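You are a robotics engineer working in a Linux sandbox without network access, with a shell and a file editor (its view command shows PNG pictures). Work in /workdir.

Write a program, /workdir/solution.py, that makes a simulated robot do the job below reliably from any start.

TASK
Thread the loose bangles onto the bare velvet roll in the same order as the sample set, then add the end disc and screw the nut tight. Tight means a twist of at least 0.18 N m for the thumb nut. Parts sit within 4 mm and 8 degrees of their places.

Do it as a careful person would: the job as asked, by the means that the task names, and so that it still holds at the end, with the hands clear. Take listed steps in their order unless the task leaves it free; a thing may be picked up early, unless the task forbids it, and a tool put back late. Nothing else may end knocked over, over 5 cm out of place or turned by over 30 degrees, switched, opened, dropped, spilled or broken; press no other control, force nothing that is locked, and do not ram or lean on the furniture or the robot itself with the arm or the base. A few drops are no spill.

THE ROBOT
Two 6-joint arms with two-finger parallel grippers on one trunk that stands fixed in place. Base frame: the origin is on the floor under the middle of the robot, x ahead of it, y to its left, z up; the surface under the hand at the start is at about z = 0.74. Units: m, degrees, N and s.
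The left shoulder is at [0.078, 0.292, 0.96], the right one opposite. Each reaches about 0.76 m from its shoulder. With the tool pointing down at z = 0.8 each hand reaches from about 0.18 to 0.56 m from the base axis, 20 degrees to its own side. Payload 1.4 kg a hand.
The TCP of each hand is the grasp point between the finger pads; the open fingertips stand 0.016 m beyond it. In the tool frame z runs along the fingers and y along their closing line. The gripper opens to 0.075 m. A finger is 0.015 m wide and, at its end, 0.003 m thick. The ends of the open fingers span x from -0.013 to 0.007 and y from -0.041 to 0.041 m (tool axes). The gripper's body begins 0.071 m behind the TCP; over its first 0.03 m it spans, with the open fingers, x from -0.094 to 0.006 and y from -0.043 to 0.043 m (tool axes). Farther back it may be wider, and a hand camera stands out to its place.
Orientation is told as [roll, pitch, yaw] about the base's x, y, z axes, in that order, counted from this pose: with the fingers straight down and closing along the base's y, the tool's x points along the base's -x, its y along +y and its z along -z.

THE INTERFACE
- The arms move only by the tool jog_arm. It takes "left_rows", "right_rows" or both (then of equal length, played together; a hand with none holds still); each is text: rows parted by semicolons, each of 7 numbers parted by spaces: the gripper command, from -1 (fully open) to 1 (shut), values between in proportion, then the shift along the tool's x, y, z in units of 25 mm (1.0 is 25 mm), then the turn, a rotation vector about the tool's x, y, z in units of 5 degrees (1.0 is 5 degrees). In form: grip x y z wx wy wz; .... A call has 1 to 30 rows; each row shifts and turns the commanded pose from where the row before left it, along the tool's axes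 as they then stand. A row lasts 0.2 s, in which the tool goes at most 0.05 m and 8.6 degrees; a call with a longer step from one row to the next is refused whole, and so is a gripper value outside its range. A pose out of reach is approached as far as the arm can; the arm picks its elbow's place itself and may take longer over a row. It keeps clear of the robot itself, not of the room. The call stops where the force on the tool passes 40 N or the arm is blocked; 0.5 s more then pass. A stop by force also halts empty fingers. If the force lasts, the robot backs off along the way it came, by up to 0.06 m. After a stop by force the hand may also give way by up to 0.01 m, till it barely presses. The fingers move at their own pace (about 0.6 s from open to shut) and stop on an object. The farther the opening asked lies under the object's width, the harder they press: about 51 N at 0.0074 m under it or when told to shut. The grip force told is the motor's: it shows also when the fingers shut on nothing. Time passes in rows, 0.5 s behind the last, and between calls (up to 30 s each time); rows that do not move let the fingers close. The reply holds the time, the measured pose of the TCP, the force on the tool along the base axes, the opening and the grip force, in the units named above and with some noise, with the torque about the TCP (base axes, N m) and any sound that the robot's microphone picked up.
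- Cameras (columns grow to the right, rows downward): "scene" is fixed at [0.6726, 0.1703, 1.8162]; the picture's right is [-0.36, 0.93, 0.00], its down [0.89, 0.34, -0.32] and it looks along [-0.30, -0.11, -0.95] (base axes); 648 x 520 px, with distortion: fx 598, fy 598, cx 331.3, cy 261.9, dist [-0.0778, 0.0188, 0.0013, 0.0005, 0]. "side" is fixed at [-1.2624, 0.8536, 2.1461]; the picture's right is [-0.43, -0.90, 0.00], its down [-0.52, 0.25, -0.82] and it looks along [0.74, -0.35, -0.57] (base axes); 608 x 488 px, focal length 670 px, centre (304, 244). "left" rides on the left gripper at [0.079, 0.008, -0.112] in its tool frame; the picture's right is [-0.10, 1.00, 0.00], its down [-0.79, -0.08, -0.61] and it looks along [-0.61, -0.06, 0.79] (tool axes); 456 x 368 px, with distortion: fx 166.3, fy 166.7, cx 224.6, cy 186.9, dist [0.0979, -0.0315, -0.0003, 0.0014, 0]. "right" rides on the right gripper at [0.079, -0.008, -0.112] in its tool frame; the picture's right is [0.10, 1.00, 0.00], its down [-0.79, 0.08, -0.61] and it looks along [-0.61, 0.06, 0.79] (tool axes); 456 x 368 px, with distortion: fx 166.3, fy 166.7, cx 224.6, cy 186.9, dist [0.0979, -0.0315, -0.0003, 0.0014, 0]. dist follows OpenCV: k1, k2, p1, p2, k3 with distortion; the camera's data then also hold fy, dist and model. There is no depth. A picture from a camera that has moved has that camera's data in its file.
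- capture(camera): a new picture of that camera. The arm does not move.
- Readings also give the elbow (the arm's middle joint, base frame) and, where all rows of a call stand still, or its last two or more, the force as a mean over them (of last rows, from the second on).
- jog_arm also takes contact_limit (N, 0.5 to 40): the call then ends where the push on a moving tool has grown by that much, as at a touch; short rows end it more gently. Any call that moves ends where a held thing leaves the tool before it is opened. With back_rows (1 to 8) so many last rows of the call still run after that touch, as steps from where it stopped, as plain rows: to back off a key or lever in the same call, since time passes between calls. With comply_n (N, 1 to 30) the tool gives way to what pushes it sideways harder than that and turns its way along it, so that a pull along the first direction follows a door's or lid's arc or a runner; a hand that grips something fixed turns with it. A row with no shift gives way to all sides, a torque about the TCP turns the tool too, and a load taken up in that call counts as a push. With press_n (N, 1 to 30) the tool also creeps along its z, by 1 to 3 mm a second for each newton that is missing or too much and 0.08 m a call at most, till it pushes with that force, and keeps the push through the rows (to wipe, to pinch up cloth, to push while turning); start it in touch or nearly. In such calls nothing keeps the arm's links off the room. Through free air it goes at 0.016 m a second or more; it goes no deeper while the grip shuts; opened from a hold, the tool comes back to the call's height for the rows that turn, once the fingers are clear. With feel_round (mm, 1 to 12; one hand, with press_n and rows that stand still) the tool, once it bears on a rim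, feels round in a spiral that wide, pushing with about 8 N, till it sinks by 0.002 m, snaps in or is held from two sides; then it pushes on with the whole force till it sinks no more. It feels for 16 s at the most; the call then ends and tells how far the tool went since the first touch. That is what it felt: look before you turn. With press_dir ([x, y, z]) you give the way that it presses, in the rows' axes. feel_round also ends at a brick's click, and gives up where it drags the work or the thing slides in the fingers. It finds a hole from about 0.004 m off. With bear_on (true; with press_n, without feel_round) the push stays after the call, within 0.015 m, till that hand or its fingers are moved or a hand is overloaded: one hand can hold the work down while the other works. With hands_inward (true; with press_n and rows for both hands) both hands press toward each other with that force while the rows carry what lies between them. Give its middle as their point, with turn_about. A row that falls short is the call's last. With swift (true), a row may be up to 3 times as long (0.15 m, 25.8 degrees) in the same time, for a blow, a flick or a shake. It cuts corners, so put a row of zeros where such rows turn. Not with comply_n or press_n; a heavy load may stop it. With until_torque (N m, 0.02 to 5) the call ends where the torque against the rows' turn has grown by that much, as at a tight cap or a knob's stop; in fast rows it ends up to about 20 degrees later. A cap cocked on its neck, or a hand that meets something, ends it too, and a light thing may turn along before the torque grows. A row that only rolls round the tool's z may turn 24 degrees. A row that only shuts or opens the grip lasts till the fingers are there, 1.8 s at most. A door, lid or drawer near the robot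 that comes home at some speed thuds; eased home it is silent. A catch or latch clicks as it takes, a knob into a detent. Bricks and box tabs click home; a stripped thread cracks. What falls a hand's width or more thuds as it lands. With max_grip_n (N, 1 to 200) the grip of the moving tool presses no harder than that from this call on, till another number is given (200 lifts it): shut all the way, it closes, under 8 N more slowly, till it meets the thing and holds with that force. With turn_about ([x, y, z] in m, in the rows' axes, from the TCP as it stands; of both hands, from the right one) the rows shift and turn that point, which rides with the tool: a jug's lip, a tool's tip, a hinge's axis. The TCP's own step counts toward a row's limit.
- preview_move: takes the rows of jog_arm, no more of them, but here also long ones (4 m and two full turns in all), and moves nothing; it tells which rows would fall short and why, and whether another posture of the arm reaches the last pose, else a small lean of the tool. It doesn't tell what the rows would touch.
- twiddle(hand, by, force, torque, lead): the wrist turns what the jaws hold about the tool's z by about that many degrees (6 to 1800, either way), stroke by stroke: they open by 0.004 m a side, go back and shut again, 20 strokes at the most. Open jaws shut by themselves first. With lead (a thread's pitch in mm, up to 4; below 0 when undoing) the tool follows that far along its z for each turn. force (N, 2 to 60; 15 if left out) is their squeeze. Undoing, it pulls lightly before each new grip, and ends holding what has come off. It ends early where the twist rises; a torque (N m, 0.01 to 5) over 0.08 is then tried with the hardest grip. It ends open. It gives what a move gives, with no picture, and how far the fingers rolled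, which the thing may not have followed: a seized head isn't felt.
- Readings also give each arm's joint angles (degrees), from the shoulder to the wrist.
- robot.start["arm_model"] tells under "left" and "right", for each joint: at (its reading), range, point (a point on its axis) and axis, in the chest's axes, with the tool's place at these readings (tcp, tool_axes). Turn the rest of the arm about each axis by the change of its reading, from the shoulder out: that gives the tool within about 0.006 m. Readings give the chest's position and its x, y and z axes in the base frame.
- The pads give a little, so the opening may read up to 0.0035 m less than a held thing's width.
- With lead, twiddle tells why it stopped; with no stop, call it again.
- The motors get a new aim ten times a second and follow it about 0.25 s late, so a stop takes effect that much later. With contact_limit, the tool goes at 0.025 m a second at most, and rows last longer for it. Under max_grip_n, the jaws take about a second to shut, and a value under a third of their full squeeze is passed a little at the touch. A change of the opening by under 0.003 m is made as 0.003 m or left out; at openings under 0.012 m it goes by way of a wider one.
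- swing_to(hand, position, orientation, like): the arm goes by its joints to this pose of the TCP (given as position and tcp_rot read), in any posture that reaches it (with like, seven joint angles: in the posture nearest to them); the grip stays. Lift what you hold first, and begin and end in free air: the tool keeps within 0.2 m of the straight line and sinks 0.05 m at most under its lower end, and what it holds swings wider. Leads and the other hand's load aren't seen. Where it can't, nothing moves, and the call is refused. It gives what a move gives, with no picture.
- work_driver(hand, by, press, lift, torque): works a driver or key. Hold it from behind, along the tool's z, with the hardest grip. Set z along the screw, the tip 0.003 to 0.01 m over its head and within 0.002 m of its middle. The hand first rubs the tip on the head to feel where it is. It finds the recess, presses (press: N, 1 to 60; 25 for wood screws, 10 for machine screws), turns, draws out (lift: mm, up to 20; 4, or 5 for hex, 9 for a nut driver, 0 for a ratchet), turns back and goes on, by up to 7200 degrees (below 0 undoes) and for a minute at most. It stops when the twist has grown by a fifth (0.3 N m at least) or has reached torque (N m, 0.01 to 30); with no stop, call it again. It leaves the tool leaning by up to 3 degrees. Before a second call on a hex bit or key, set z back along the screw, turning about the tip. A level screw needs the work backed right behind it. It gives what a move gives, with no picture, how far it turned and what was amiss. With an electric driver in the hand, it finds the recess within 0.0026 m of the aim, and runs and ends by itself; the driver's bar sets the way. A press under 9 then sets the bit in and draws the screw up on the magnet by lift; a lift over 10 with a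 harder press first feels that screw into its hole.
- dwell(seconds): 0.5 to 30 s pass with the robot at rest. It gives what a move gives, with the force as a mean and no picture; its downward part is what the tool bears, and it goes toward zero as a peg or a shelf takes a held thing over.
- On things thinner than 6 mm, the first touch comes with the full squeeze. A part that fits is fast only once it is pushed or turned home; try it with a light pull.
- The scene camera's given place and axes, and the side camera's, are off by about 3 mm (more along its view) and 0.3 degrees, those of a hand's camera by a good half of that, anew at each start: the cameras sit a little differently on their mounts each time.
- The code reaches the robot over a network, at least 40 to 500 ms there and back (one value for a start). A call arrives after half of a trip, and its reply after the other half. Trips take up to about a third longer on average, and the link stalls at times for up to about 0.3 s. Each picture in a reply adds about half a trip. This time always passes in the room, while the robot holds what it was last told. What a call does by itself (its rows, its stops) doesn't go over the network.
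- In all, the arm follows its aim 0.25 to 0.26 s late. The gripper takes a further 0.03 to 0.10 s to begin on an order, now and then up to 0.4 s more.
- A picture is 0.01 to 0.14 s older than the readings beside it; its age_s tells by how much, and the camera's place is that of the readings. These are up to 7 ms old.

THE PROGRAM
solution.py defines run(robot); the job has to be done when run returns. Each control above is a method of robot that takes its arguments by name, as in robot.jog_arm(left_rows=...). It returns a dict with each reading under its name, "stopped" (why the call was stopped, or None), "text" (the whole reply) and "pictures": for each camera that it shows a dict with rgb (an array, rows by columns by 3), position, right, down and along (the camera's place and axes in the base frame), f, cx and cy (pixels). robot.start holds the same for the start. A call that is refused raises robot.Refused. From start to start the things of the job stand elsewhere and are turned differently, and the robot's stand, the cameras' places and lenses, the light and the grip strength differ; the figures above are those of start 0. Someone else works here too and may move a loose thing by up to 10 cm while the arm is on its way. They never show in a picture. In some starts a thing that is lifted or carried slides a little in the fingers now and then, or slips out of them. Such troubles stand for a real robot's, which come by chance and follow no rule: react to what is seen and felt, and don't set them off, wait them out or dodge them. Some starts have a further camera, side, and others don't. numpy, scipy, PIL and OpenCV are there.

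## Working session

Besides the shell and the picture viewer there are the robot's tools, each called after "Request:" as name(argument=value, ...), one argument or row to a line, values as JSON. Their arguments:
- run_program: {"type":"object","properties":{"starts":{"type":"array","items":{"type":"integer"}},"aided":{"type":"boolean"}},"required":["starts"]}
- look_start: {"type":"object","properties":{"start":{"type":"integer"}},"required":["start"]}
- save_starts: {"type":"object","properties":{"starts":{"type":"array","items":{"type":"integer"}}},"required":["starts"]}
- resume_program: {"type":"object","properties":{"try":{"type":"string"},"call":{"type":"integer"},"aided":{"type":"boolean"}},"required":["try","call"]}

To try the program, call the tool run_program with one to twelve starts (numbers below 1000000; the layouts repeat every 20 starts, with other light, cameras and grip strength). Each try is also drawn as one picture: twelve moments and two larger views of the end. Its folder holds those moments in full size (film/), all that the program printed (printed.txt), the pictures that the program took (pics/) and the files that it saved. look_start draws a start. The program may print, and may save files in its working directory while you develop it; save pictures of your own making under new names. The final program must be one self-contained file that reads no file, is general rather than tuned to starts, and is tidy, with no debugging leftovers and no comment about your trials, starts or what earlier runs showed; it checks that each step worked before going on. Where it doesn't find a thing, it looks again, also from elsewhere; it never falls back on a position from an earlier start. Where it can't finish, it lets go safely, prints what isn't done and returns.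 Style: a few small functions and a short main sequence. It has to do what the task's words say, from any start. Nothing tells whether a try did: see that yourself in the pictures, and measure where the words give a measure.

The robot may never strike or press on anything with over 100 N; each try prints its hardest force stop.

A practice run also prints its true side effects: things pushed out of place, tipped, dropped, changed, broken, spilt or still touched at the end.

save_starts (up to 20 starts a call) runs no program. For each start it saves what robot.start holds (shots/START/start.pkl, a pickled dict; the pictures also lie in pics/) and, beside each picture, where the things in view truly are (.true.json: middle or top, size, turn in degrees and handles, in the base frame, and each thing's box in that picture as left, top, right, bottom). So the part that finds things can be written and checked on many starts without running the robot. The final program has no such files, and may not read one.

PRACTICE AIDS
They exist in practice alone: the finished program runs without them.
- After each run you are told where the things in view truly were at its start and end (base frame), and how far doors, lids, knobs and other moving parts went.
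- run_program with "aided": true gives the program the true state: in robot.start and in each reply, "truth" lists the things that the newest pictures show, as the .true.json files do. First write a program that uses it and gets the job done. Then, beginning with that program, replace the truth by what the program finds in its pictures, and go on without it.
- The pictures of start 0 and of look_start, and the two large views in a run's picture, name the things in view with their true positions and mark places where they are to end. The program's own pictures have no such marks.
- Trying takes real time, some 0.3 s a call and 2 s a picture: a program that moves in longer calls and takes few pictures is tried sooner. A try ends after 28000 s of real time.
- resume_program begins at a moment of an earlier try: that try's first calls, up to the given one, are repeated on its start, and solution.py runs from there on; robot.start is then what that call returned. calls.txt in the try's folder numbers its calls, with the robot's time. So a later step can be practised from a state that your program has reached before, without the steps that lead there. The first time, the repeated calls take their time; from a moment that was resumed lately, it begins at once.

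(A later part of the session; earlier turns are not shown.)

```bash
cd /workdir && ls && wc -l src/* dev/*
```

```text
__pycache__
dev
pics
runs
shots
solution.py
src
start0
view
   76 src/10_geometry.py
   86 src/20_shapes.py
  117 src/30_vision.py
   58 src/40_world.py
   19 dev/a1.pkl
   28 dev/a1.py
   14 dev/a2.py
    3 dev/build.sh
   47 dev/cal.py
   53 dev/cal2.py
   20 dev/crop.py
   36 dev/det.py
   51 dev/fit.py
   37 dev/kin.py
   39 dev/lib0.py
   97 dev/lib1.py
  147 dev/lib2.py
    6 dev/mont.py
   36 dev/off.py
   44 dev/oracle.py
    1 dev/out.sh
   29 dev/rec.py
    7 dev/sheet.py
    6 dev/summ.py
   22 dev/t1.py
   10 dev/t2.py
    6 dev/t3.py
   16 dev/t4.py
   13 dev/t5.py
   21 dev/t6.py
    8 dev/tk.py
   10 dev/v1.py
   31 dev/vis.py
   57 dev/x_collect.py
   42 dev/x_fr.py
 1293 total
```

```bash
cd /workdir && cat src/10_geometry.py src/20_shapes.py src/30_vision.py src/40_world.py
```

```text
import cv2
import numpy as np
from scipy import ndimage
from scipy.spatial.transform import Rotation

X, Y, UP = np.eye(3)


# ---------------------------------------------------------------- geometry

def unit(v):
    return v / (np.linalg.norm(v, axis=-1, keepdims=True) + 1e-12)


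def turn(axis, degrees=1.0):
    """Rotation matrices about an axis; any number of angles or axes at once."""
    vector = np.asarray(axis) * np.radians(degrees)[..., None]
    return Rotation.from_rotvec(vector.reshape(-1, 3)).as_matrix().reshape(*vector.shape, 3)


def apply(R, v):
    return (R @ np.asarray(v)[..., None])[..., 0]


def tool_axes(yaw, lean, roll=0.0):
    """Tool orientation: fingers down, leaning forward by `lean`, facing `yaw`."""
    return turn(UP, yaw) @ turn(-Y, lean) @ turn(X, roll) @ np.diag([-1.0, 1.0, -1.0])


def heading(v):
    return np.degrees(np.arctan2(v[..., 1], v[..., 0]))


class Chain:
    """Closed-form kinematics of one arm, with its lengths and limits taken from the arm model."""

    def __init__(self, model, chest):
        real = np.any(model["axis"], axis=1)
        point, axis = np.array(model["point"])[real] + chest, unit(np.array(model["axis"])[real])
        tcp, R = np.array(model["tcp"]) + chest, Rotation.from_matrix(np.transpose(model["tool_axes"])).as_matrix()
        wrist = point[5] + axis[5] * ((point[4] - point[5]) @ axis[5])
        self.wrist = R.T @ (wrist - tcp)
        self.shoulder = np.array([*point[0, :2], point[1, 2]])
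        self.out, self.upper, self.fore, self.neck = np.linalg.norm(
            [point[1] - self.shoulder, point[2] - point[1], point[3] - point[2], wrist - point[3]], axis=1)
        sense = np.sign([axis[0, 2], 1, 1, 1, axis[4] @ np.cross(axis[1], UP), axis[5] @ R[:, 2]])
        room = (np.array(model["range"])[real].T - np.array(model["at"])[real]) * sense
        self.low, self.high = np.sort(room, axis=0) + self.angles(tcp, R)
        self.low[2] = max(self.low[2], 15.0)  # keep the elbow from stretching fully

    def pose(self, q):
        swing, lift, bend, nod, side, roll = np.moveaxis(q, -1, 0)
        lean = -lift - bend - nod
        reach = (self.out * X + self.upper * apply(turn(Y, lift), X) + self.fore * apply(turn(Y, lift + bend), X)
                 - self.neck * apply(turn(-Y, lean), UP))
        R = tool_axes(swing, lean, side) @ turn(UP, roll)
        return self.shoulder + apply(turn(UP, swing), reach) - apply(R, self.wrist), R

    def angles(self, p, R):
        """Joint angles for a pose of the tool; NaN where it is out of reach."""
        wrist = p + apply(R, self.wrist) - self.shoulder
        swing = heading(wrist)
        R = turn(UP, -swing) @ R
        side, lean = np.arcsin(R[..., 1, 2]), np.arctan2(R[..., 0, 2], -R[..., 2, 2])
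        across = np.cos(lean)[..., None] * R[..., 0, :] + np.sin(lean)[..., None] * R[..., 2, :]
        r = np.hypot(wrist[..., 0], wrist[..., 1]) - self.out - self.neck * np.sin(lean)
        z = wrist[..., 2] + self.neck * np.cos(lean)
        with np.errstate(invalid="ignore"):
            bend = np.arccos((r * r + z * z - self.upper ** 2 - self.fore ** 2) / (2 * self.upper * self.fore))
        lift = -np.arctan2(z, r) - np.arctan2(self.fore * np.sin(bend), self.upper + self.fore * np.cos(bend))
        roll = np.arctan2(across[..., 1], -across[..., 0])
        return np.degrees(np.stack([np.radians(swing), lift, bend, -lift - bend - lean, side, roll], -1))

    def margin(self, q):
        """Degrees left to the nearest joint limit."""
        return np.nan_to_num(np.minimum(q - self.low, self.high - q).min(-1), nan=-99.0)


# ---------------------------------------------------------------- shapes of the parts

BOARD = 0.751  # height of the board that the work stands on
BASE_TOP, ROLL_TOP, STUD_TOP = 0.022, 0.162, 0.180  # above the roll's foot
HEIGHT = dict(gold=0.010, pearl=0.010, green=0.010, blue=0.012, teal=0.012, ruby=0.024, disc=0.010, nut=0.020)
BANGLES = list(HEIGHT)[:6]


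def circle(count):
    return apply(turn(UP, (np.arange(count) + 0.5) * 360 / count), X)


def frame(axis):
    x = unit(np.cross(Y, axis))
    return np.column_stack([x, np.cross(axis, x), axis])


class Shape:
    """A turned solid, given by the corners (radius, height; mm) of its section, counter-clockwise."""

    def __init__(self, *corners):
        self.corner = np.array(corners) / 1000
        self.edge = np.roll(self.corner, -1, axis=0) - self.corner
        self.normal = unit(self.edge[:, ::-1] * [1, -1])
        self.section = np.zeros((2400, 600), np.uint8)  # 0.1 mm cells, from 30 mm below the origin
        cv2.fillPoly(self.section, [np.int32((self.corner + [0, 0.03]) * 1e4)], 1)
        self.section = cv2.erode(self.section, np.ones((7, 7)))

    def hides(self, points, eye):
        """Which points have this solid between them and the eye, all in the solid's frame."""
        ray = points[:, None] + np.arange(0.001, 0.13, 0.0015)[:, None] * unit(eye - points)[:, None]
        r, z = np.int32(np.hypot(ray[..., 0], ray[..., 1]) * 1e4), np.int32((ray[..., 2] + 0.03) * 1e4)
        return self.section[z.clip(0, 2399), r.clip(0, 599)].any(1)

    def facing(self, around, eye):
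        """For each face and direction round the axis: does it face the eye?"""
        return self.normal[:, :1] * (around @ eye) + self.normal[:, 1:] * eye[2] > (self.normal * self.corner).sum(1)[:, None]

    def outline(self, eye):
        """Points, tangents and weights of the edges seen from the eye."""
        parts = []
        for i, ((r, z), (dr, dz), (nr, nz)) in enumerate(zip(self.corner, self.edge, self.normal)):
            if r > 0:
                around = circle(int(16 + 900 * r))
                front = self.facing(around, eye)[[i - 1, i]].sum(0)
                crease = 0.4 * (self.normal[i - 1] @ self.normal[i] < 0.5)
                parts.append((around * r + z * UP, np.cross(UP, around), np.array([0, 1, crease])[front]))
            graze = (nr * r + nz * (z - eye[2])) / (nr * np.hypot(*eye[:2]) + 1e-12)
            if r + dr > 0 and abs(graze) < 1:
                count = int(1 + abs(dz) / (0.0015 + 0.1 * r))
                t = ((np.arange(count) + 0.5) / count)[:, None]
                for way in apply(turn(UP, heading(eye) + np.degrees(np.arccos(graze)) * np.array([1, -1])), X):
                    parts.append((way * (r + dr * t) + UP * (z + dz * t), way * dr + UP * dz + 0 * t, np.ones(count)))
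        points, tangents, weights = (np.concatenate(part) for part in zip(*parts))
        seen = (weights > 0) & ~self.hides(points, eye)
        return points[seen], unit(tangents[seen]), weights[seen]

    def surface(self, eye):
        """Points on the faces seen from the eye."""
        around, middle = circle(32), self.corner + self.edge / 2
        points = middle[:, :1, None] * around + middle[:, 1:, None] * UP
        sight = unit(eye - points)
        square = self.normal[:, :1] * (sight * around).sum(-1) + self.normal[:, 1:] * sight[..., 2]
        points = points[(square * np.linalg.norm(self.edge, axis=1)[:, None] > 0.002) & (middle[:, :1] > 0)]
        return points[~self.hides(points, eye)]


def tube(inner, outer, height):
    return Shape((inner, -height / 2), (outer, -height / 2), (outer, height / 2), (inner, height / 2))


NUT = [(14, -10), (14, 2), (11, 2), (11, 6), (7, 9.5), (0, 10)]
SHAPES = {kind: tube(25.8, 30.0, HEIGHT[kind] * 1000 - 1) for kind in BANGLES}
SHAPES.update(disc=tube(4.5, 29.3, 10), nut=Shape((0, -10), *NUT))


def stand(stack=0.0, disc=False, nut=False):
    """A roll on its base with a stack of bangles so high, and with or without disc and nut."""
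    top = 22 + stack * 1000
    corners = [(0, 0), (55, 0), (55, 22)] + [(30, 22), (30, top)] * bool(stack) + [(24.2, top)]
    corners += [(24.2, 150)] * bool(top < 149) + [(15, 162)] + [(29.3, 162), (29.3, 172)] * disc
    if nut:
        return Shape(*corners, *((r, z + 182) for r, z in NUT))
    return Shape(*corners, (3, corners[-1][1]), (3, 180), (0, 180))


# ---------------------------------------------------------------- seeing

class View:
    """A hand camera's picture together with where the camera and the tool really were."""

    def __init__(self, picture, camera, tool, gap):
        (self.eye, self.axes), self.tool, self.gap = camera, tool, gap
        self.rgb = picture["rgb"].astype(np.float32) + 12
        self.focal = np.array([picture["f"], picture.get("fy", picture["f"])])
        self.middle, self.lens = np.array([picture["cx"], picture["cy"]]), picture.get("dist", np.zeros(5))
        self.screens = []  # (shape, centre, axis) of solids that may stand in the way

    def pixel(self, points):
        local = (points - self.eye) @ self.axes
        x, y = np.moveaxis(local[..., :2] / np.maximum(local[..., 2:], 1e-3), -1, 0)
        k1, k2, p1, p2, k3 = self.lens
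        r2 = np.minimum(x * x + y * y, 3.2)
        grow = 1 + r2 * (k1 + r2 * (k2 + r2 * k3))
        bent = [x * grow + 2 * p1 * x * y + p2 * (r2 + 2 * x * x), y * grow + p1 * (r2 + 2 * y * y) + 2 * p2 * x * y]
        return np.stack(bent, -1) * self.focal + self.middle

    def read(self, pixels):
        grid = pixels.reshape(-1, pixels.shape[-2], 2).astype(np.float32)
        values = cv2.remap(self.rgb, grid, None, cv2.INTER_CUBIC, borderMode=cv2.BORDER_REPLICATE)
        return np.maximum(values, 8).reshape(*pixels.shape[:-1], 3)

    def colours(self, points):
        """Logarithms of red, green and blue at points in the room."""
        return np.log(self.read(self.pixel(points)))

    def framed(self, points):
        """Which points lie inside the picture and not behind the gripper."""
        pixels = self.pixel(points)
        inside = ((pixels > 2) & (pixels < np.array(self.rgb.shape[1::-1]) - 3)).all(-1)
        eye, ray = (self.eye - self.tool[0]) @ self.tool[1], (points - self.eye) @ self.tool[1]
        with np.errstate(all="ignore"):
            _, y, z = np.moveaxis(eye + ray * (0.007 - eye[0]) / ray[..., :1], -1, 0)
        beside = abs(y) - self.gap / 2
        finger = (z < 0.022) & (beside > -0.002 - 0.3 * (0.016 - z).clip(0)) & (beside < 0.006 + 0.5 * (0.016 - z))
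        return inside & ~((ray[..., 0] < 0) & (finger | (z < -0.04)))

    def shows(self, points):
        seen = self.framed(points)
        for shape, centre, axis in self.screens:
            seen &= ~shape.hides((points - centre) @ frame(axis), (self.eye - centre) @ frame(axis))
        return seen


def edges(view, shape, centre, axis):
    """A shape's edges that the picture can show, in the shape's frame, and their share of all its edges."""
    R = frame(axis)
    points, tangents, weights = shape.outline((view.eye - centre) @ R)
    seen = view.shows(centre + points @ R.T)
    return points[seen], tangents[seen], weights[seen], weights[seen].sum() / weights.sum()


def edge_strength(view, points, tangents, reach):
    """Contrast across an edge, for every half pixel up to `reach` beside it."""
    pixels = view.pixel(points)
    along = unit(view.pixel(points + 1e-4 * tangents) - pixels)
    across, offsets = along[:, ::-1] * [1, -1], np.arange(-reach - 0.5, reach + 0.6, 0.5)
    line = pixels[:, None] + offsets[:, None] * across[:, None]
    profile = sum(view.read(line + shift * along[:, None]) for shift in (-1, 0, 1))
    level = profile.mean(1, keepdims=True) / 2 + profile.mean((1, 2), keepdims=True) / 2
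    return pixels, across, offsets[1:-1], np.linalg.norm((profile[:, 2:] - profile[:, :-2]) / level, axis=-1)


def fit(view, shape, centre, axis=UP, slack=0.02, sway=10.0, rise=None, widths=(2, 1.5, 1, 0.7)):
    """Slide a shape onto its edges in the picture; returns centre, axis and how well they show (0 to 1).

    `slack` and `rise` (m) and `sway` (degrees) tell how far off the first guess may be.
    """
    trust = np.diag(np.array([slack, slack, rise or slack, np.radians(sway), np.radians(sway)]) ** -2.0)
    start, R0, moved = centre, frame(axis), np.zeros(5)
    for width in widths:
        local, tangents, weights, share = edges(view, shape, centre, axis)
        if share < 0.3:
            return centre, axis, 0.0
        R = frame(axis)
        for _ in range(3):
            points = centre + local @ R.T
            pixels, across, offsets, strength = edge_strength(view, points, tangents @ R.T, np.ceil(3 * width))
            vote = (strength + 0.01) ** 3 * np.exp(-(offsets / width) ** 2 / 2)
            off = vote @ offsets / vote.sum(1)
            weight = weights * np.minimum(4 * strength[:, abs(offsets) <= width].max(1), 1) / (1 + (off / width) ** 2)
            ways = [X, Y, UP, np.cross(R0[:, 0], points - centre), np.cross(R0[:, 1], points - centre)]
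            J = np.column_stack([((view.pixel(points + 1e-4 * way) - pixels) * across).sum(1) * 1e4 for way in ways])
            moved += np.linalg.solve(J.T * weight @ J + trust, J.T * weight @ off - trust @ moved)
            centre, tip = start + moved[:3], turn(R0[:, :2] @ np.degrees(moved[3:]))
            R, axis = turn(np.cross(axis, tip @ R0[:, 2]), 180 / np.pi) @ R, tip @ R0[:, 2]
    _, _, offsets, strength = edge_strength(view, centre + local @ R.T, tangents @ R.T, 2.5)
    sharp = (strength[:, abs(offsets) < 0.6].max(1) - 0.02).clip(0) / (strength.max(1) + 0.02)
    return centre, axis, (sharp ** 2) @ weights / weights.sum()


def round_things(view, height, on, off, cell=0.003):
    """Places on a level plane where a circle of radius `on` differs all round from the radii `off`."""
    grid = np.stack(np.meshgrid(np.arange(0.1, 0.78, cell), np.arange(-0.66, 0.66, cell), [height], indexing="ij"), -1)[:, :, 0]
    top = cv2.GaussianBlur(view.colours(grid), (0, 0), 0.6)
    seen = view.framed(grid) & (unit(view.eye - grid)[..., 2] > 0.4)

    def shifted(by):
        return cv2.warpAffine(top, np.array([[1, 0, -by[1] / cell], [0, 1, -by[0] / cell]]), top.shape[1::-1])

    contrast = []
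    for way in circle(16):
        here = shifted(way * on)
        steps = np.array([here - shifted(way * r) for r in off])
        contrast.append(steps.min(0).clip(0) + steps.max(0).clip(None, 0))
    contrast = np.array(contrast)
    score = np.sort((contrast * unit(contrast.mean(0))).sum(-1), axis=0)[3:9].mean(0)
    score *= ndimage.uniform_filter(seen * 1.0, int(2 * on / cell) + 3) > 0.85
    peaks = (score == ndimage.maximum_filter(score, 11)) & (score > 0.04)
    order = np.argsort(-score[peaks])
    return grid[peaks][order], score[peaks][order]


# ---------------------------------------------------------------- map and self-calibration

# How far an arm's readings may be off: six joint offsets, two sags, the mount, the camera's place and turn.
DOUBT = np.array([0.5, 1, 1, 3.5, 2, 3.5, 0.5, 0.4] + [0.01] * 3 + [0.002] * 3 + [0.2] * 3)
PLAY = np.array([0.06, 0.06, 0.06, 0.1, 0.1, 0.1])  # degrees of backlash


class Thing:
    def __init__(self, world, kind, place, axis):
        self.world, self.kind, self.axis, self.slot = world, kind, axis, len(world.state) + np.arange(3)
        world.state = np.append(world.state, place)
        world.cover = np.pad(world.cover, (0, 3))
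        self.sightings = 0
        self.put(place)

    @property
    def place(self):
        return self.world.state[self.slot]

    def put(self, place):
        """Forget where it was: it lies about here, on the board or the table."""
        loose = self.kind in HEIGHT
        cover = self.world.cover
        cover[self.slot] = cover[:, self.slot] = 0
        cover[self.slot, self.slot] = np.square([0.05, 0.05, 0.006 if loose else 0.0005])
        self.world.state[self.slot] = [*place[:2], BOARD + (HEIGHT[self.kind] / 2 - 0.002 if loose else 0)]


class World:
    """One Kalman filter for both arms' errors and the places of all things seen."""

    def __init__(self):
        self.state, self.cover = np.zeros(2 * len(DOUBT)), np.diag(np.tile(DOUBT, 2) ** 2)
        self.things = []

    def update(self, arm, q, sights):
        """Take in points seen from joint angles `q`: (thing, height above its place, point in the camera's frame)."""
        state = self.state
        for _ in range(3):
            trials = state[arm.slot] + np.vstack([0 * DOUBT, np.diag(DOUBT * 1e-3)])
            eyes, axes = arm.camera(q, trials)
            H, miss = np.zeros((len(sights), 3, len(state))), np.zeros((len(sights), 3))
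            noise = np.zeros((len(sights), 3, len(sights), 3))
            for i, (thing, height, point) in enumerate(sights):
                expected = apply(axes.transpose(0, 2, 1), state[thing.slot] + height * UP - eyes)
                H[i][:, arm.slot] = (expected[1:] - expected[0]).T / (DOUBT * 1e-3)
                H[i][:, thing.slot], miss[i] = axes[0].T, point - expected[0]
                far, depth = np.linalg.norm(point), 0.012 if thing.kind != "nut" else 0.04
                own = (0.0003 ** 2 + (0.002 * far) ** 2) * np.eye(3) + depth ** 2 * (1 + (far / 0.25) ** 2) * np.outer(point, point)
                noise[i, :, i] = own * max(1, miss[i] @ np.linalg.solve(own, miss[i]) / 9 if state is not self.state else 1)
            H, noise = H.reshape(-1, len(state)), noise.reshape(miss.size, -1)
            play = H[:, arm.slot[:6]] * PLAY
            gain = np.linalg.solve(H @ self.cover @ H.T + noise + play @ play.T, H @ self.cover).T
            state = self.state + gain @ (miss.ravel() + H @ (state - self.state))
        self.state, self.cover = state, self.cover - gain @ H @ self.cover
        self.cover = (self.cover + self.cover.T) / 2
```

```bash
cd /workdir && for f in dev/off.py dev/oracle.py dev/a1.py dev/a2.py dev/x_collect.py dev/rec.py dev/build.sh; do echo "#### $f"; cat $f; done; ls runs; ls runs/014_start101 runs/014_start101/* | head -40
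```

```text
#### dev/off.py
import pickle,sys,glob,time
for f in ('10_geometry','20_shapes','30_vision','40_world'): exec(open(f'/workdir/src/{f}.py').read())
sys.path.insert(0,'/workdir/dev')
from v1 import mont
np.set_printoptions(precision=4,suppress=True,linewidth=220)
def camera_pose(pic): return np.array(pic['position'],float),Rotation.from_matrix(np.column_stack([pic['right'],pic['down'],pic['along']])).as_matrix()
class OArm:
    def __init__(s,start,side,world):
        s.side,s.world=side,world; s.slot=np.arange(len(DOUBT))+len(DOUBT)*(side=='right'); s.chain=Chain(start['arm_model'][side],np.array(start['chest position']))
        r,p,y=start[side+'_tcp_rot']; R=tool_axes(y,-p,r); eye,ax=camera_pose(start['pictures'][side]); s.mount=R.T@(eye-start[side+'_position']),R.T@ax
    def true(s,q,e=None):
        e=s.world.state[s.slot] if e is None else e
        reach=(np.hypot(*(s.chain.pose(q)[0]-s.chain.shoulder)[:2])-.35)/.15; d=e[...,:6].copy(); d[...,1:3]+=e[...,6:8]*reach
        p,R=s.chain.pose(q+d); return p+e[...,8:11],R
    def camera(s,q,e=None):
        e=s.world.state[s.slot] if e is None else e; p,R=s.true(q,e)
        return p+apply(R,s.mount[0]+e[...,11:14]),R@s.mount[1]@turn(e[...,14:17])
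    def qof(s,pic):
        eye,ax=camera_pose(pic); R=ax@s.mount[1].T; return s.chain.angles(eye-R@s.mount[0],R)
    def view(s,pic,gap=.075):
        q=s.qof(pic); v=View(pic,s.camera(q),s.true(q),gap); v.q=q; return v
def load(run): return pickle.load(open(f'/workdir/runs/{run}/log.pkl','rb'))
def kind_of(name):
    for k in list(HEIGHT)+['sample','roll']:
        if k in name: return k
def truths(T):
    return [(kind_of(t['name']),np.array([*t['centre'][:2],np.mean(t['foot_top_z']) if kind_of(t['name']) in HEIGHT else t['foot_top_z'][0]]),t['tilt']) for t in T if kind_of(t['name'])]
def draw(v,items,k=2,box=None):
    im=cv2.resize((v.rgb-12).astype(np.uint8),None,fx=k,fy=k,interpolation=cv2.INTER_CUBIC)
    for shape,c,ax,txt in items:
        P,T,W,sh=edges(v,shape,c,ax)
        if len(P):
            for (x,y),w in zip((v.pixel(c+P@frame(ax).T)+.5)*k-.5,W): cv2.circle(im,(int(x*16),int(y*16)),10,(255,0,0) if w>.5 else (0,255,255),-1,cv2.LINE_AA,4)
        x,y=np.int32((v.pixel(c)+.5)*k).clip(-999,9999); cv2.putText(im,txt,(int(x)+8,int(y)),0,.5,(255,255,0),1,cv2.LINE_AA)
    return im if box is None else im[int(box[2]*k):int(box[3]*k),int(box[0]*k):int(box[1]*k)]
def hue(c): return c[0]-c[1],c[2]-c[1]
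#### dev/oracle.py
"""bearing-only calibration against the truth; caches in runs/X/oracle.pkl"""
from off import *
from scipy.optimize import least_squares
import os
def colour(v,shape,c,ax):
    R=frame(ax); P=c+shape.surface((v.eye-c)@R)@R.T; P=P[v.framed(P)]
    return np.median(v.colours(P),0) if len(P) else np.zeros(3)
def all_truth(D):
    T={}
    for e in [D['start']]+D['log'][:16]:
        for k,c,t in truths(e['truth'] or []): T.setdefault((k,tuple((c[:2]*30).round())),(k,c,t))
    return list(T.values())
def entry_gap(e): return e['read'][e['side']+'_finger_gap'] if 'read' in e else e['gap']
def oracle(run,fresh=False):
    D=load(run); W=World(); A={h:OArm(D['start'],h,W) for h in('left','right')}; T=all_truth(D); f=f'/workdir/runs/{run}/oracle.pkl'
    E=[e for e in D['log'] if e['side'] in A]
    if os.path.exists(f) and not fresh: W.state=pickle.load(open(f,'rb')); return D,A,T,E
    for a in A.values():
        for it in range(3):
            obs=[]
            for e in E:
                if e['side']!=a.side: continue
                v=a.view(e['pic'],entry_gap(e)); Tn=[t for t in truths(e['truth']) if t[0] in('blue','green','teal','gold') and t[1][2]<.76]
                if it==0:
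                    for p,sc in zip(*round_things(v,.755,.028,(.016,.041))):
                        if sc<.35 or not Tn: break
                        c,ax,q=fit(v,SHAPES['green'],p); k,ct,tl=min(Tn,key=lambda t:np.linalg.norm(t[1]-c))
                        if q>.45 and np.linalg.norm(ct-c)<.06: obs.append((v.q,ct,unit(v.axes.T@(c-v.eye))))
                else:
                    for k,ct,tl in Tn:
                        if unit(v.eye-ct)[2]<.45 or edges(v,SHAPES[k],ct,UP)[3]<.9: continue
                        c,ax,q=fit(v,SHAPES[k],ct)
                        if q>.5: obs.append((v.q,ct,unit(v.axes.T@(c-v.eye))))
            if not obs: continue
            Q,C,M=map(np.array,zip(*obs)); U,inv=np.unique(Q,axis=0,return_inverse=True)
            def res(z):
                cams=[a.camera(q,z*DOUBT) for q in U]; eye=np.array([c[0] for c in cams])[inv]; ax=np.array([c[1] for c in cams])[inv]
                d=apply(ax.transpose(0,2,1),C-eye); return np.r_[((unit(d)-M)/np.hypot(.002,.0005/np.linalg.norm(d,axis=1))[:,None]).ravel(),z]
            o=least_squares(res,W.state[a.slot]/DOUBT,loss='soft_l1',max_nfev=20); W.state[a.slot]=o.x*DOUBT
        x=W.state[a.slot]; print(run,a.side,len(obs),'med',np.median(np.linalg.norm(o.fun[:-17].reshape(-1,3),axis=1)).round(2),x[:8].round(1),(x[8:14]*1000).round(1),x[14:].round(2))
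    pickle.dump(W.state,open(f,'wb')); return D,A,T,E
RUNS=['004_start0','004_start9']+[f'014_start{s}' for s in (101,103,106,107,112,116,117,118)]
if __name__=='__main__':
    for r in sys.argv[1:] or RUNS: oracle(r,True)
#### dev/a1.py
from off import *
def colour(v,shape,c,ax):
    R=frame(ax); P=c+shape.surface((v.eye-c)@R)@R.T; P=P[v.framed(P)]
    return np.median(v.colours(P),0) if len(P) else np.zeros(3)
out={}
for s in (101,103,106,107,112,116,117,118):
    D=load(f'014_start{s}'); W=World(); A={h:OArm(D['start'],h,W) for h in('left','right')}; t0=time.time()
    T={}
    for e in D['log']+[D['start']]:
        for k,c,t in truths(e['truth']): T[k,tuple(c[:2].round(2))]=(k,c,t)
    T=list(T.values())
    for e in D['log'][1:]:
        a=A[e['side']]; v=a.view(e['pic']); S=[]
        for p,sc in zip(*round_things(v,.755,.028,(.016,.041))):
            if sc<.35: break
            c,ax,q=fit(v,SHAPES['green'],p); col=colour(v,SHAPES['green'],c,ax); rg,bg=hue(col)
            k='blue' if bg>.4 else 'gold' if rg>.1 and bg<-.4 else None if rg>-.2 else 'teal' if bg>-.25 else 'green'
            if k is None or q<.45: continue
            near=[t for t in W.things if t.kind==k and np.hypot(*(t.place-c)[:2])<.1]
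            if not near: near=[Thing(W,k,c,ax)]; W.things+=near
            S.append((near[0],0,v.axes.T@(c-v.eye))); near[0].sightings+=1
        if S: W.update(a,v.q,S)
    P=np.array([t.place for t in W.things]); Q=np.array([min([c for k,c,_ in T],key=lambda c:np.linalg.norm(c-p)) for p in P])
    R,_=Rotation.align_vectors((Q-Q.mean(0))*[1,1,0]+0,(P-P.mean(0))*[1,1,0]); E=R.apply(P-P.mean(0))+Q.mean(0)-Q
    print(s,'%.1fs'%(time.time()-t0),[(t.kind,t.sightings) for t in W.things],'shift',((P-Q).mean(0)*1000).round(1),'rms',(E.std(0)*1000).round(1))
    for a in A.values(): x=W.state[a.slot]; print('    ',x[:8].round(1),(x[8:14]*1000).round(1),' sd',np.sqrt(np.diag(W.cover))[a.slot][:6].round(2))
    out[s]=(W.state[:34].copy(),[(k,R.inv().apply(c-Q.mean(0))+P.mean(0),t) for k,c,t in T])
pickle.dump(out,open('dev/a1.pkl','wb'))
#### dev/a2.py
from oracle import *
rows=[]
for r in RUNS:
    D,A,T,E=oracle(r)
    for e in E:
        v=A[e['side']].view(e['pic'])
        for k,ct,tl in T:
            if k not in HEIGHT or unit(v.eye-ct)[2]<.45 or edges(v,SHAPES[k],ct,UP)[3]<.9: continue
            c,ax,q=fit(v,SHAPES[k],ct); far=np.linalg.norm(ct-v.eye); col=colour(v,SHAPES[k],c,ax)
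            rows.append((k,r,far,np.linalg.norm(c-v.eye)/far-1,np.linalg.norm(unit(c-v.eye)-unit(ct-v.eye))*57.3,q,np.degrees(np.arccos(ax[2]))-tl,*hue(col),col.mean()))
for k in HEIGHT:
    for lo,hi in((0,.25),(.25,.38),(.38,.5),(.5,1)):
        R=np.array([r[2:] for r in rows if r[0]==k and lo<r[2]<hi])
        if len(R): m=np.median(R,0); s=(np.percentile(R,84,axis=0)-np.percentile(R,16,axis=0))/2; print(k,lo,len(R),'range%% %.1f+-%.1f bear %.2f q %.2f (p5 %.2f) tilt %.1f+-%.1f  rg %.2f+-%.2f bg %.2f+-%.2f lum %.2f+-%.2f'%(m[1]*100,s[1]*100,m[2],m[3],np.percentile(R[:,3],5),m[4],s[4],m[5],s[5],m[6],s[6],m[7],s[7]))
#### dev/x_collect.py

FRICTION=np.array([.35,1.0,1.2,.75,.7,.5])
class Arm:
    def __init__(self,robot,side):
        self.robot,self.side,self.out=robot,side,{'left':1,'right':-1}[side]
        self.chain=Chain(robot.start['arm_model'][side],np.array(robot.start['chest position']))
        self.read(robot.start); self.aim=self.q.copy(); self.gap=.075; self.sag=np.zeros(6); self.friction=FRICTION.copy(); self.way=np.zeros(6)
    def read(self,reply):
        roll,pitch,yaw=reply[self.side+'_tcp_rot']
        self.q=self.chain.angles(np.array(reply[self.side+'_position']),tool_axes(yaw,-pitch,roll)); self.reply=reply
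    def send(self,aims,**options):
        aims=np.vstack([self.aim,aims]); steps=(np.abs(np.diff(aims,axis=0))@[1.5,1.3,1.2,1,1,1]/8.2).astype(int)+1
        aims=np.vstack([aims[0]]+[np.linspace(a,b,n+1)[1:] for a,b,n in zip(aims,aims[1:],steps)]); p,R=self.chain.pose(aims)
        back=R[:-1].transpose(0,2,1)
        rows=np.column_stack([np.full(len(back),1-2*self.gap/.075),apply(back,np.diff(p,axis=0))/.025,Rotation.from_matrix(back@R[1:]).as_rotvec(degrees=True)/5])
        for i in range(0,len(rows),30):
            self.read(self.robot.jog_arm(**{self.side+'_rows':';'.join(' '.join('%.5f'%v for v in r) for r in rows[i:i+30])},**options))
            if self.reply['stopped']: self.aim=self.q.copy(); return False
        self.aim=aims[-1]; return True
    def go(self,goal,tag=''):
        q0=self.q.copy(); d=goal-q0; way=np.where(abs(d)>.04,np.sign(d),self.way); lead=self.sag+self.friction*way
        ok=self.send(np.clip([q0+lead,goal+lead],self.chain.low+.3,self.chain.high-.3))
        _EXTRA.append((self.side,tag,q0,goal,self.aim.copy(),self.q.copy(),self.reply['time_s']))
        miss=self.aim-lead-self.q; turned=(way!=self.way)&(abs(d)<3)
        self.friction+=turned*miss*way/2; self.sag+=np.where(turned,miss/2,miss); self.way=way
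        return ok
    def upright(self,p,yaw,lean=0,roll=0):
        q=self.chain.angles(np.array(p,float),tool_axes(yaw,np.arange(lean,70.),roll)); return q[np.argmax(self.chain.margin(q)>4)]
    def park(self): self.go(self.upright([.2,self.out*.52,1.01],self.out*30),'park')
    def look(self,tag): self.robot.capture(camera=self.side); _LOG[-1]['note']=dict(tag=tag,q=self.q,way=self.way)
_EXTRA=[]
TOUR=[(.27,.40,10,0,0),(.42,.42,-30,6,0),(.40,.25,35,8,10),(.27,.22,-10,0,0),(.42,.10,-75,4,-8),(.27,.04,-15,0,0)]
def run(robot):
    arms=[Arm(robot,s) for s in('left','right')]; rng=np.random.default_rng(0)
    for a in arms:
        p,R=a.chain.pose(a.q)
        if p[2]<.99:
            a.go(a.chain.angles(p+[-.025,0,.03],R)); a.go(a.upright([p[0]-.04,p[1],1.01],0))
        a.park()
    robot.capture(camera='scene'); T=robot.truth
    for a in arms:
        for x,y,yaw,lean,roll in TOUR:
            a.go(a.upright([x,a.out*y,1.0],a.out*yaw,lean,a.out*roll),'tour'); a.look('tour')
        for t in T:
            c=np.array(t['centre']); az=heading(c-a.chain.shoulder)
            if 'roll' in t['name'] and np.hypot(*(c-a.chain.shoulder)[:2])<.57:
                a.go(a.upright([c[0],c[1],.99],az,14),'roll'); a.look('roll')
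                p,R=a.chain.pose(a.q)
                for k in range(8):
                    p2=p+rng.uniform(-1,1,3)*[.004,.001][k>3]; a.go(a.chain.angles(p2,R),'small')
                    if k%2: a.go(a.chain.angles(p2,R),'again')
        for t in T:
            c=np.array(t['centre']); az=heading(c-a.chain.shoulder)
            if 'sample' in t['name'] and a.side=='right':
                for dy,back in((-35,.05),(35,.05)):
                    p=c-back*apply(turn(UP,az+dy),X); a.go(a.upright([p[0],p[1],.99],az+dy,14),'sample'); a.look('sample')
        a.park()
#### dev/rec.py


# ======== DEV ONLY: recording wrapper ========
import pickle as _pickle, builtins as _b, traceback as _tb, time as _time
np.set_printoptions(precision=4,suppress=True,linewidth=220)
_OUT=open('out.txt','w'); _LOG=[]; _N=[0,0.]
def print(*a,**k): _b.print('[%d|%d|%.0f]'%(_N[0],len(_LOG),_N[1]),*a,file=_OUT,flush=True)
class _Rec:
    def __init__(s,robot): s._r=robot; s.start=robot.start; s.Refused=robot.Refused; s.last=dict(robot.start); s.truth=robot.start.get('truth')
    def __getattr__(s,name):
        f=getattr(s._r,name)
        def call(**k):
            r=f(**k); _N[0]+=1
            if r.get('truth') is not None: s.truth=r['truth']
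            if name=='capture':
                _LOG.append(dict(call=_N[0],side=k['camera'],pic=r['pictures'][k['camera']],truth=r.get('truth'),read={a:b for a,b in s.last.items() if a.startswith(('left','right'))},note={}))
            else: s.last=r; _N[1]=r.get('time_s',0)
            if r.get('stopped'): print('STOPPED',r['stopped'])
            for l in r.get('text','').split('\n'):
                if l.startswith('heard'): print(l)
            return r
        return call
_run=run
def run(robot):
    rec=_Rec(robot); t0=_time.process_time()
    try: _run(rec)
    except Exception: print(_tb.format_exc()); raise
    finally:
        print('cpu',_time.process_time()-t0); _pickle.dump(dict(log=_LOG,start=robot.start,extra=globals().get('_EXTRA')),open('log.pkl','wb'))
#### dev/build.sh
#!/bin/bash
# usage: build.sh file...   (dev build with recorder)
cd /workdir; cat "$@" dev/rec.py > solution.py; python3 -m py_compile solution.py
002_start0
003_start0
003_start7
004_start0
004_start9
006_start0
007_start0
008_start0
009_start0
010_start0
011_start0
012_start0
013_start101
013_start103
014_start101
014_start103
014_start106
014_start107
014_start112
014_start116
014_start117
014_start118
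015_start106
016_start106
runs/014_start101/calls.txt
runs/014_start101/film.png
runs/014_start101/log.pkl
runs/014_start101/oracle.pkl
runs/014_start101/out.txt
runs/014_start101/printed.txt
runs/014_start101/solution.py

runs/014_start101:
calls.txt
film
film.png
log.pkl
oracle.pkl
out.txt
pics
printed.txt
solution.py

runs/014_start101/film:
00_0s.png
01_12s.png
02_21s.png
03_36s.png
04_48s.png
05_59s.png
06_66s.png
07_79s.png
08_95s.png
09_107s.png
10_120s.png
11_129s.png

runs/014_start101/pics:
000_left.json
000_left.png
000_right.json
000_right.png
000_scene.json
000_scene.png
```

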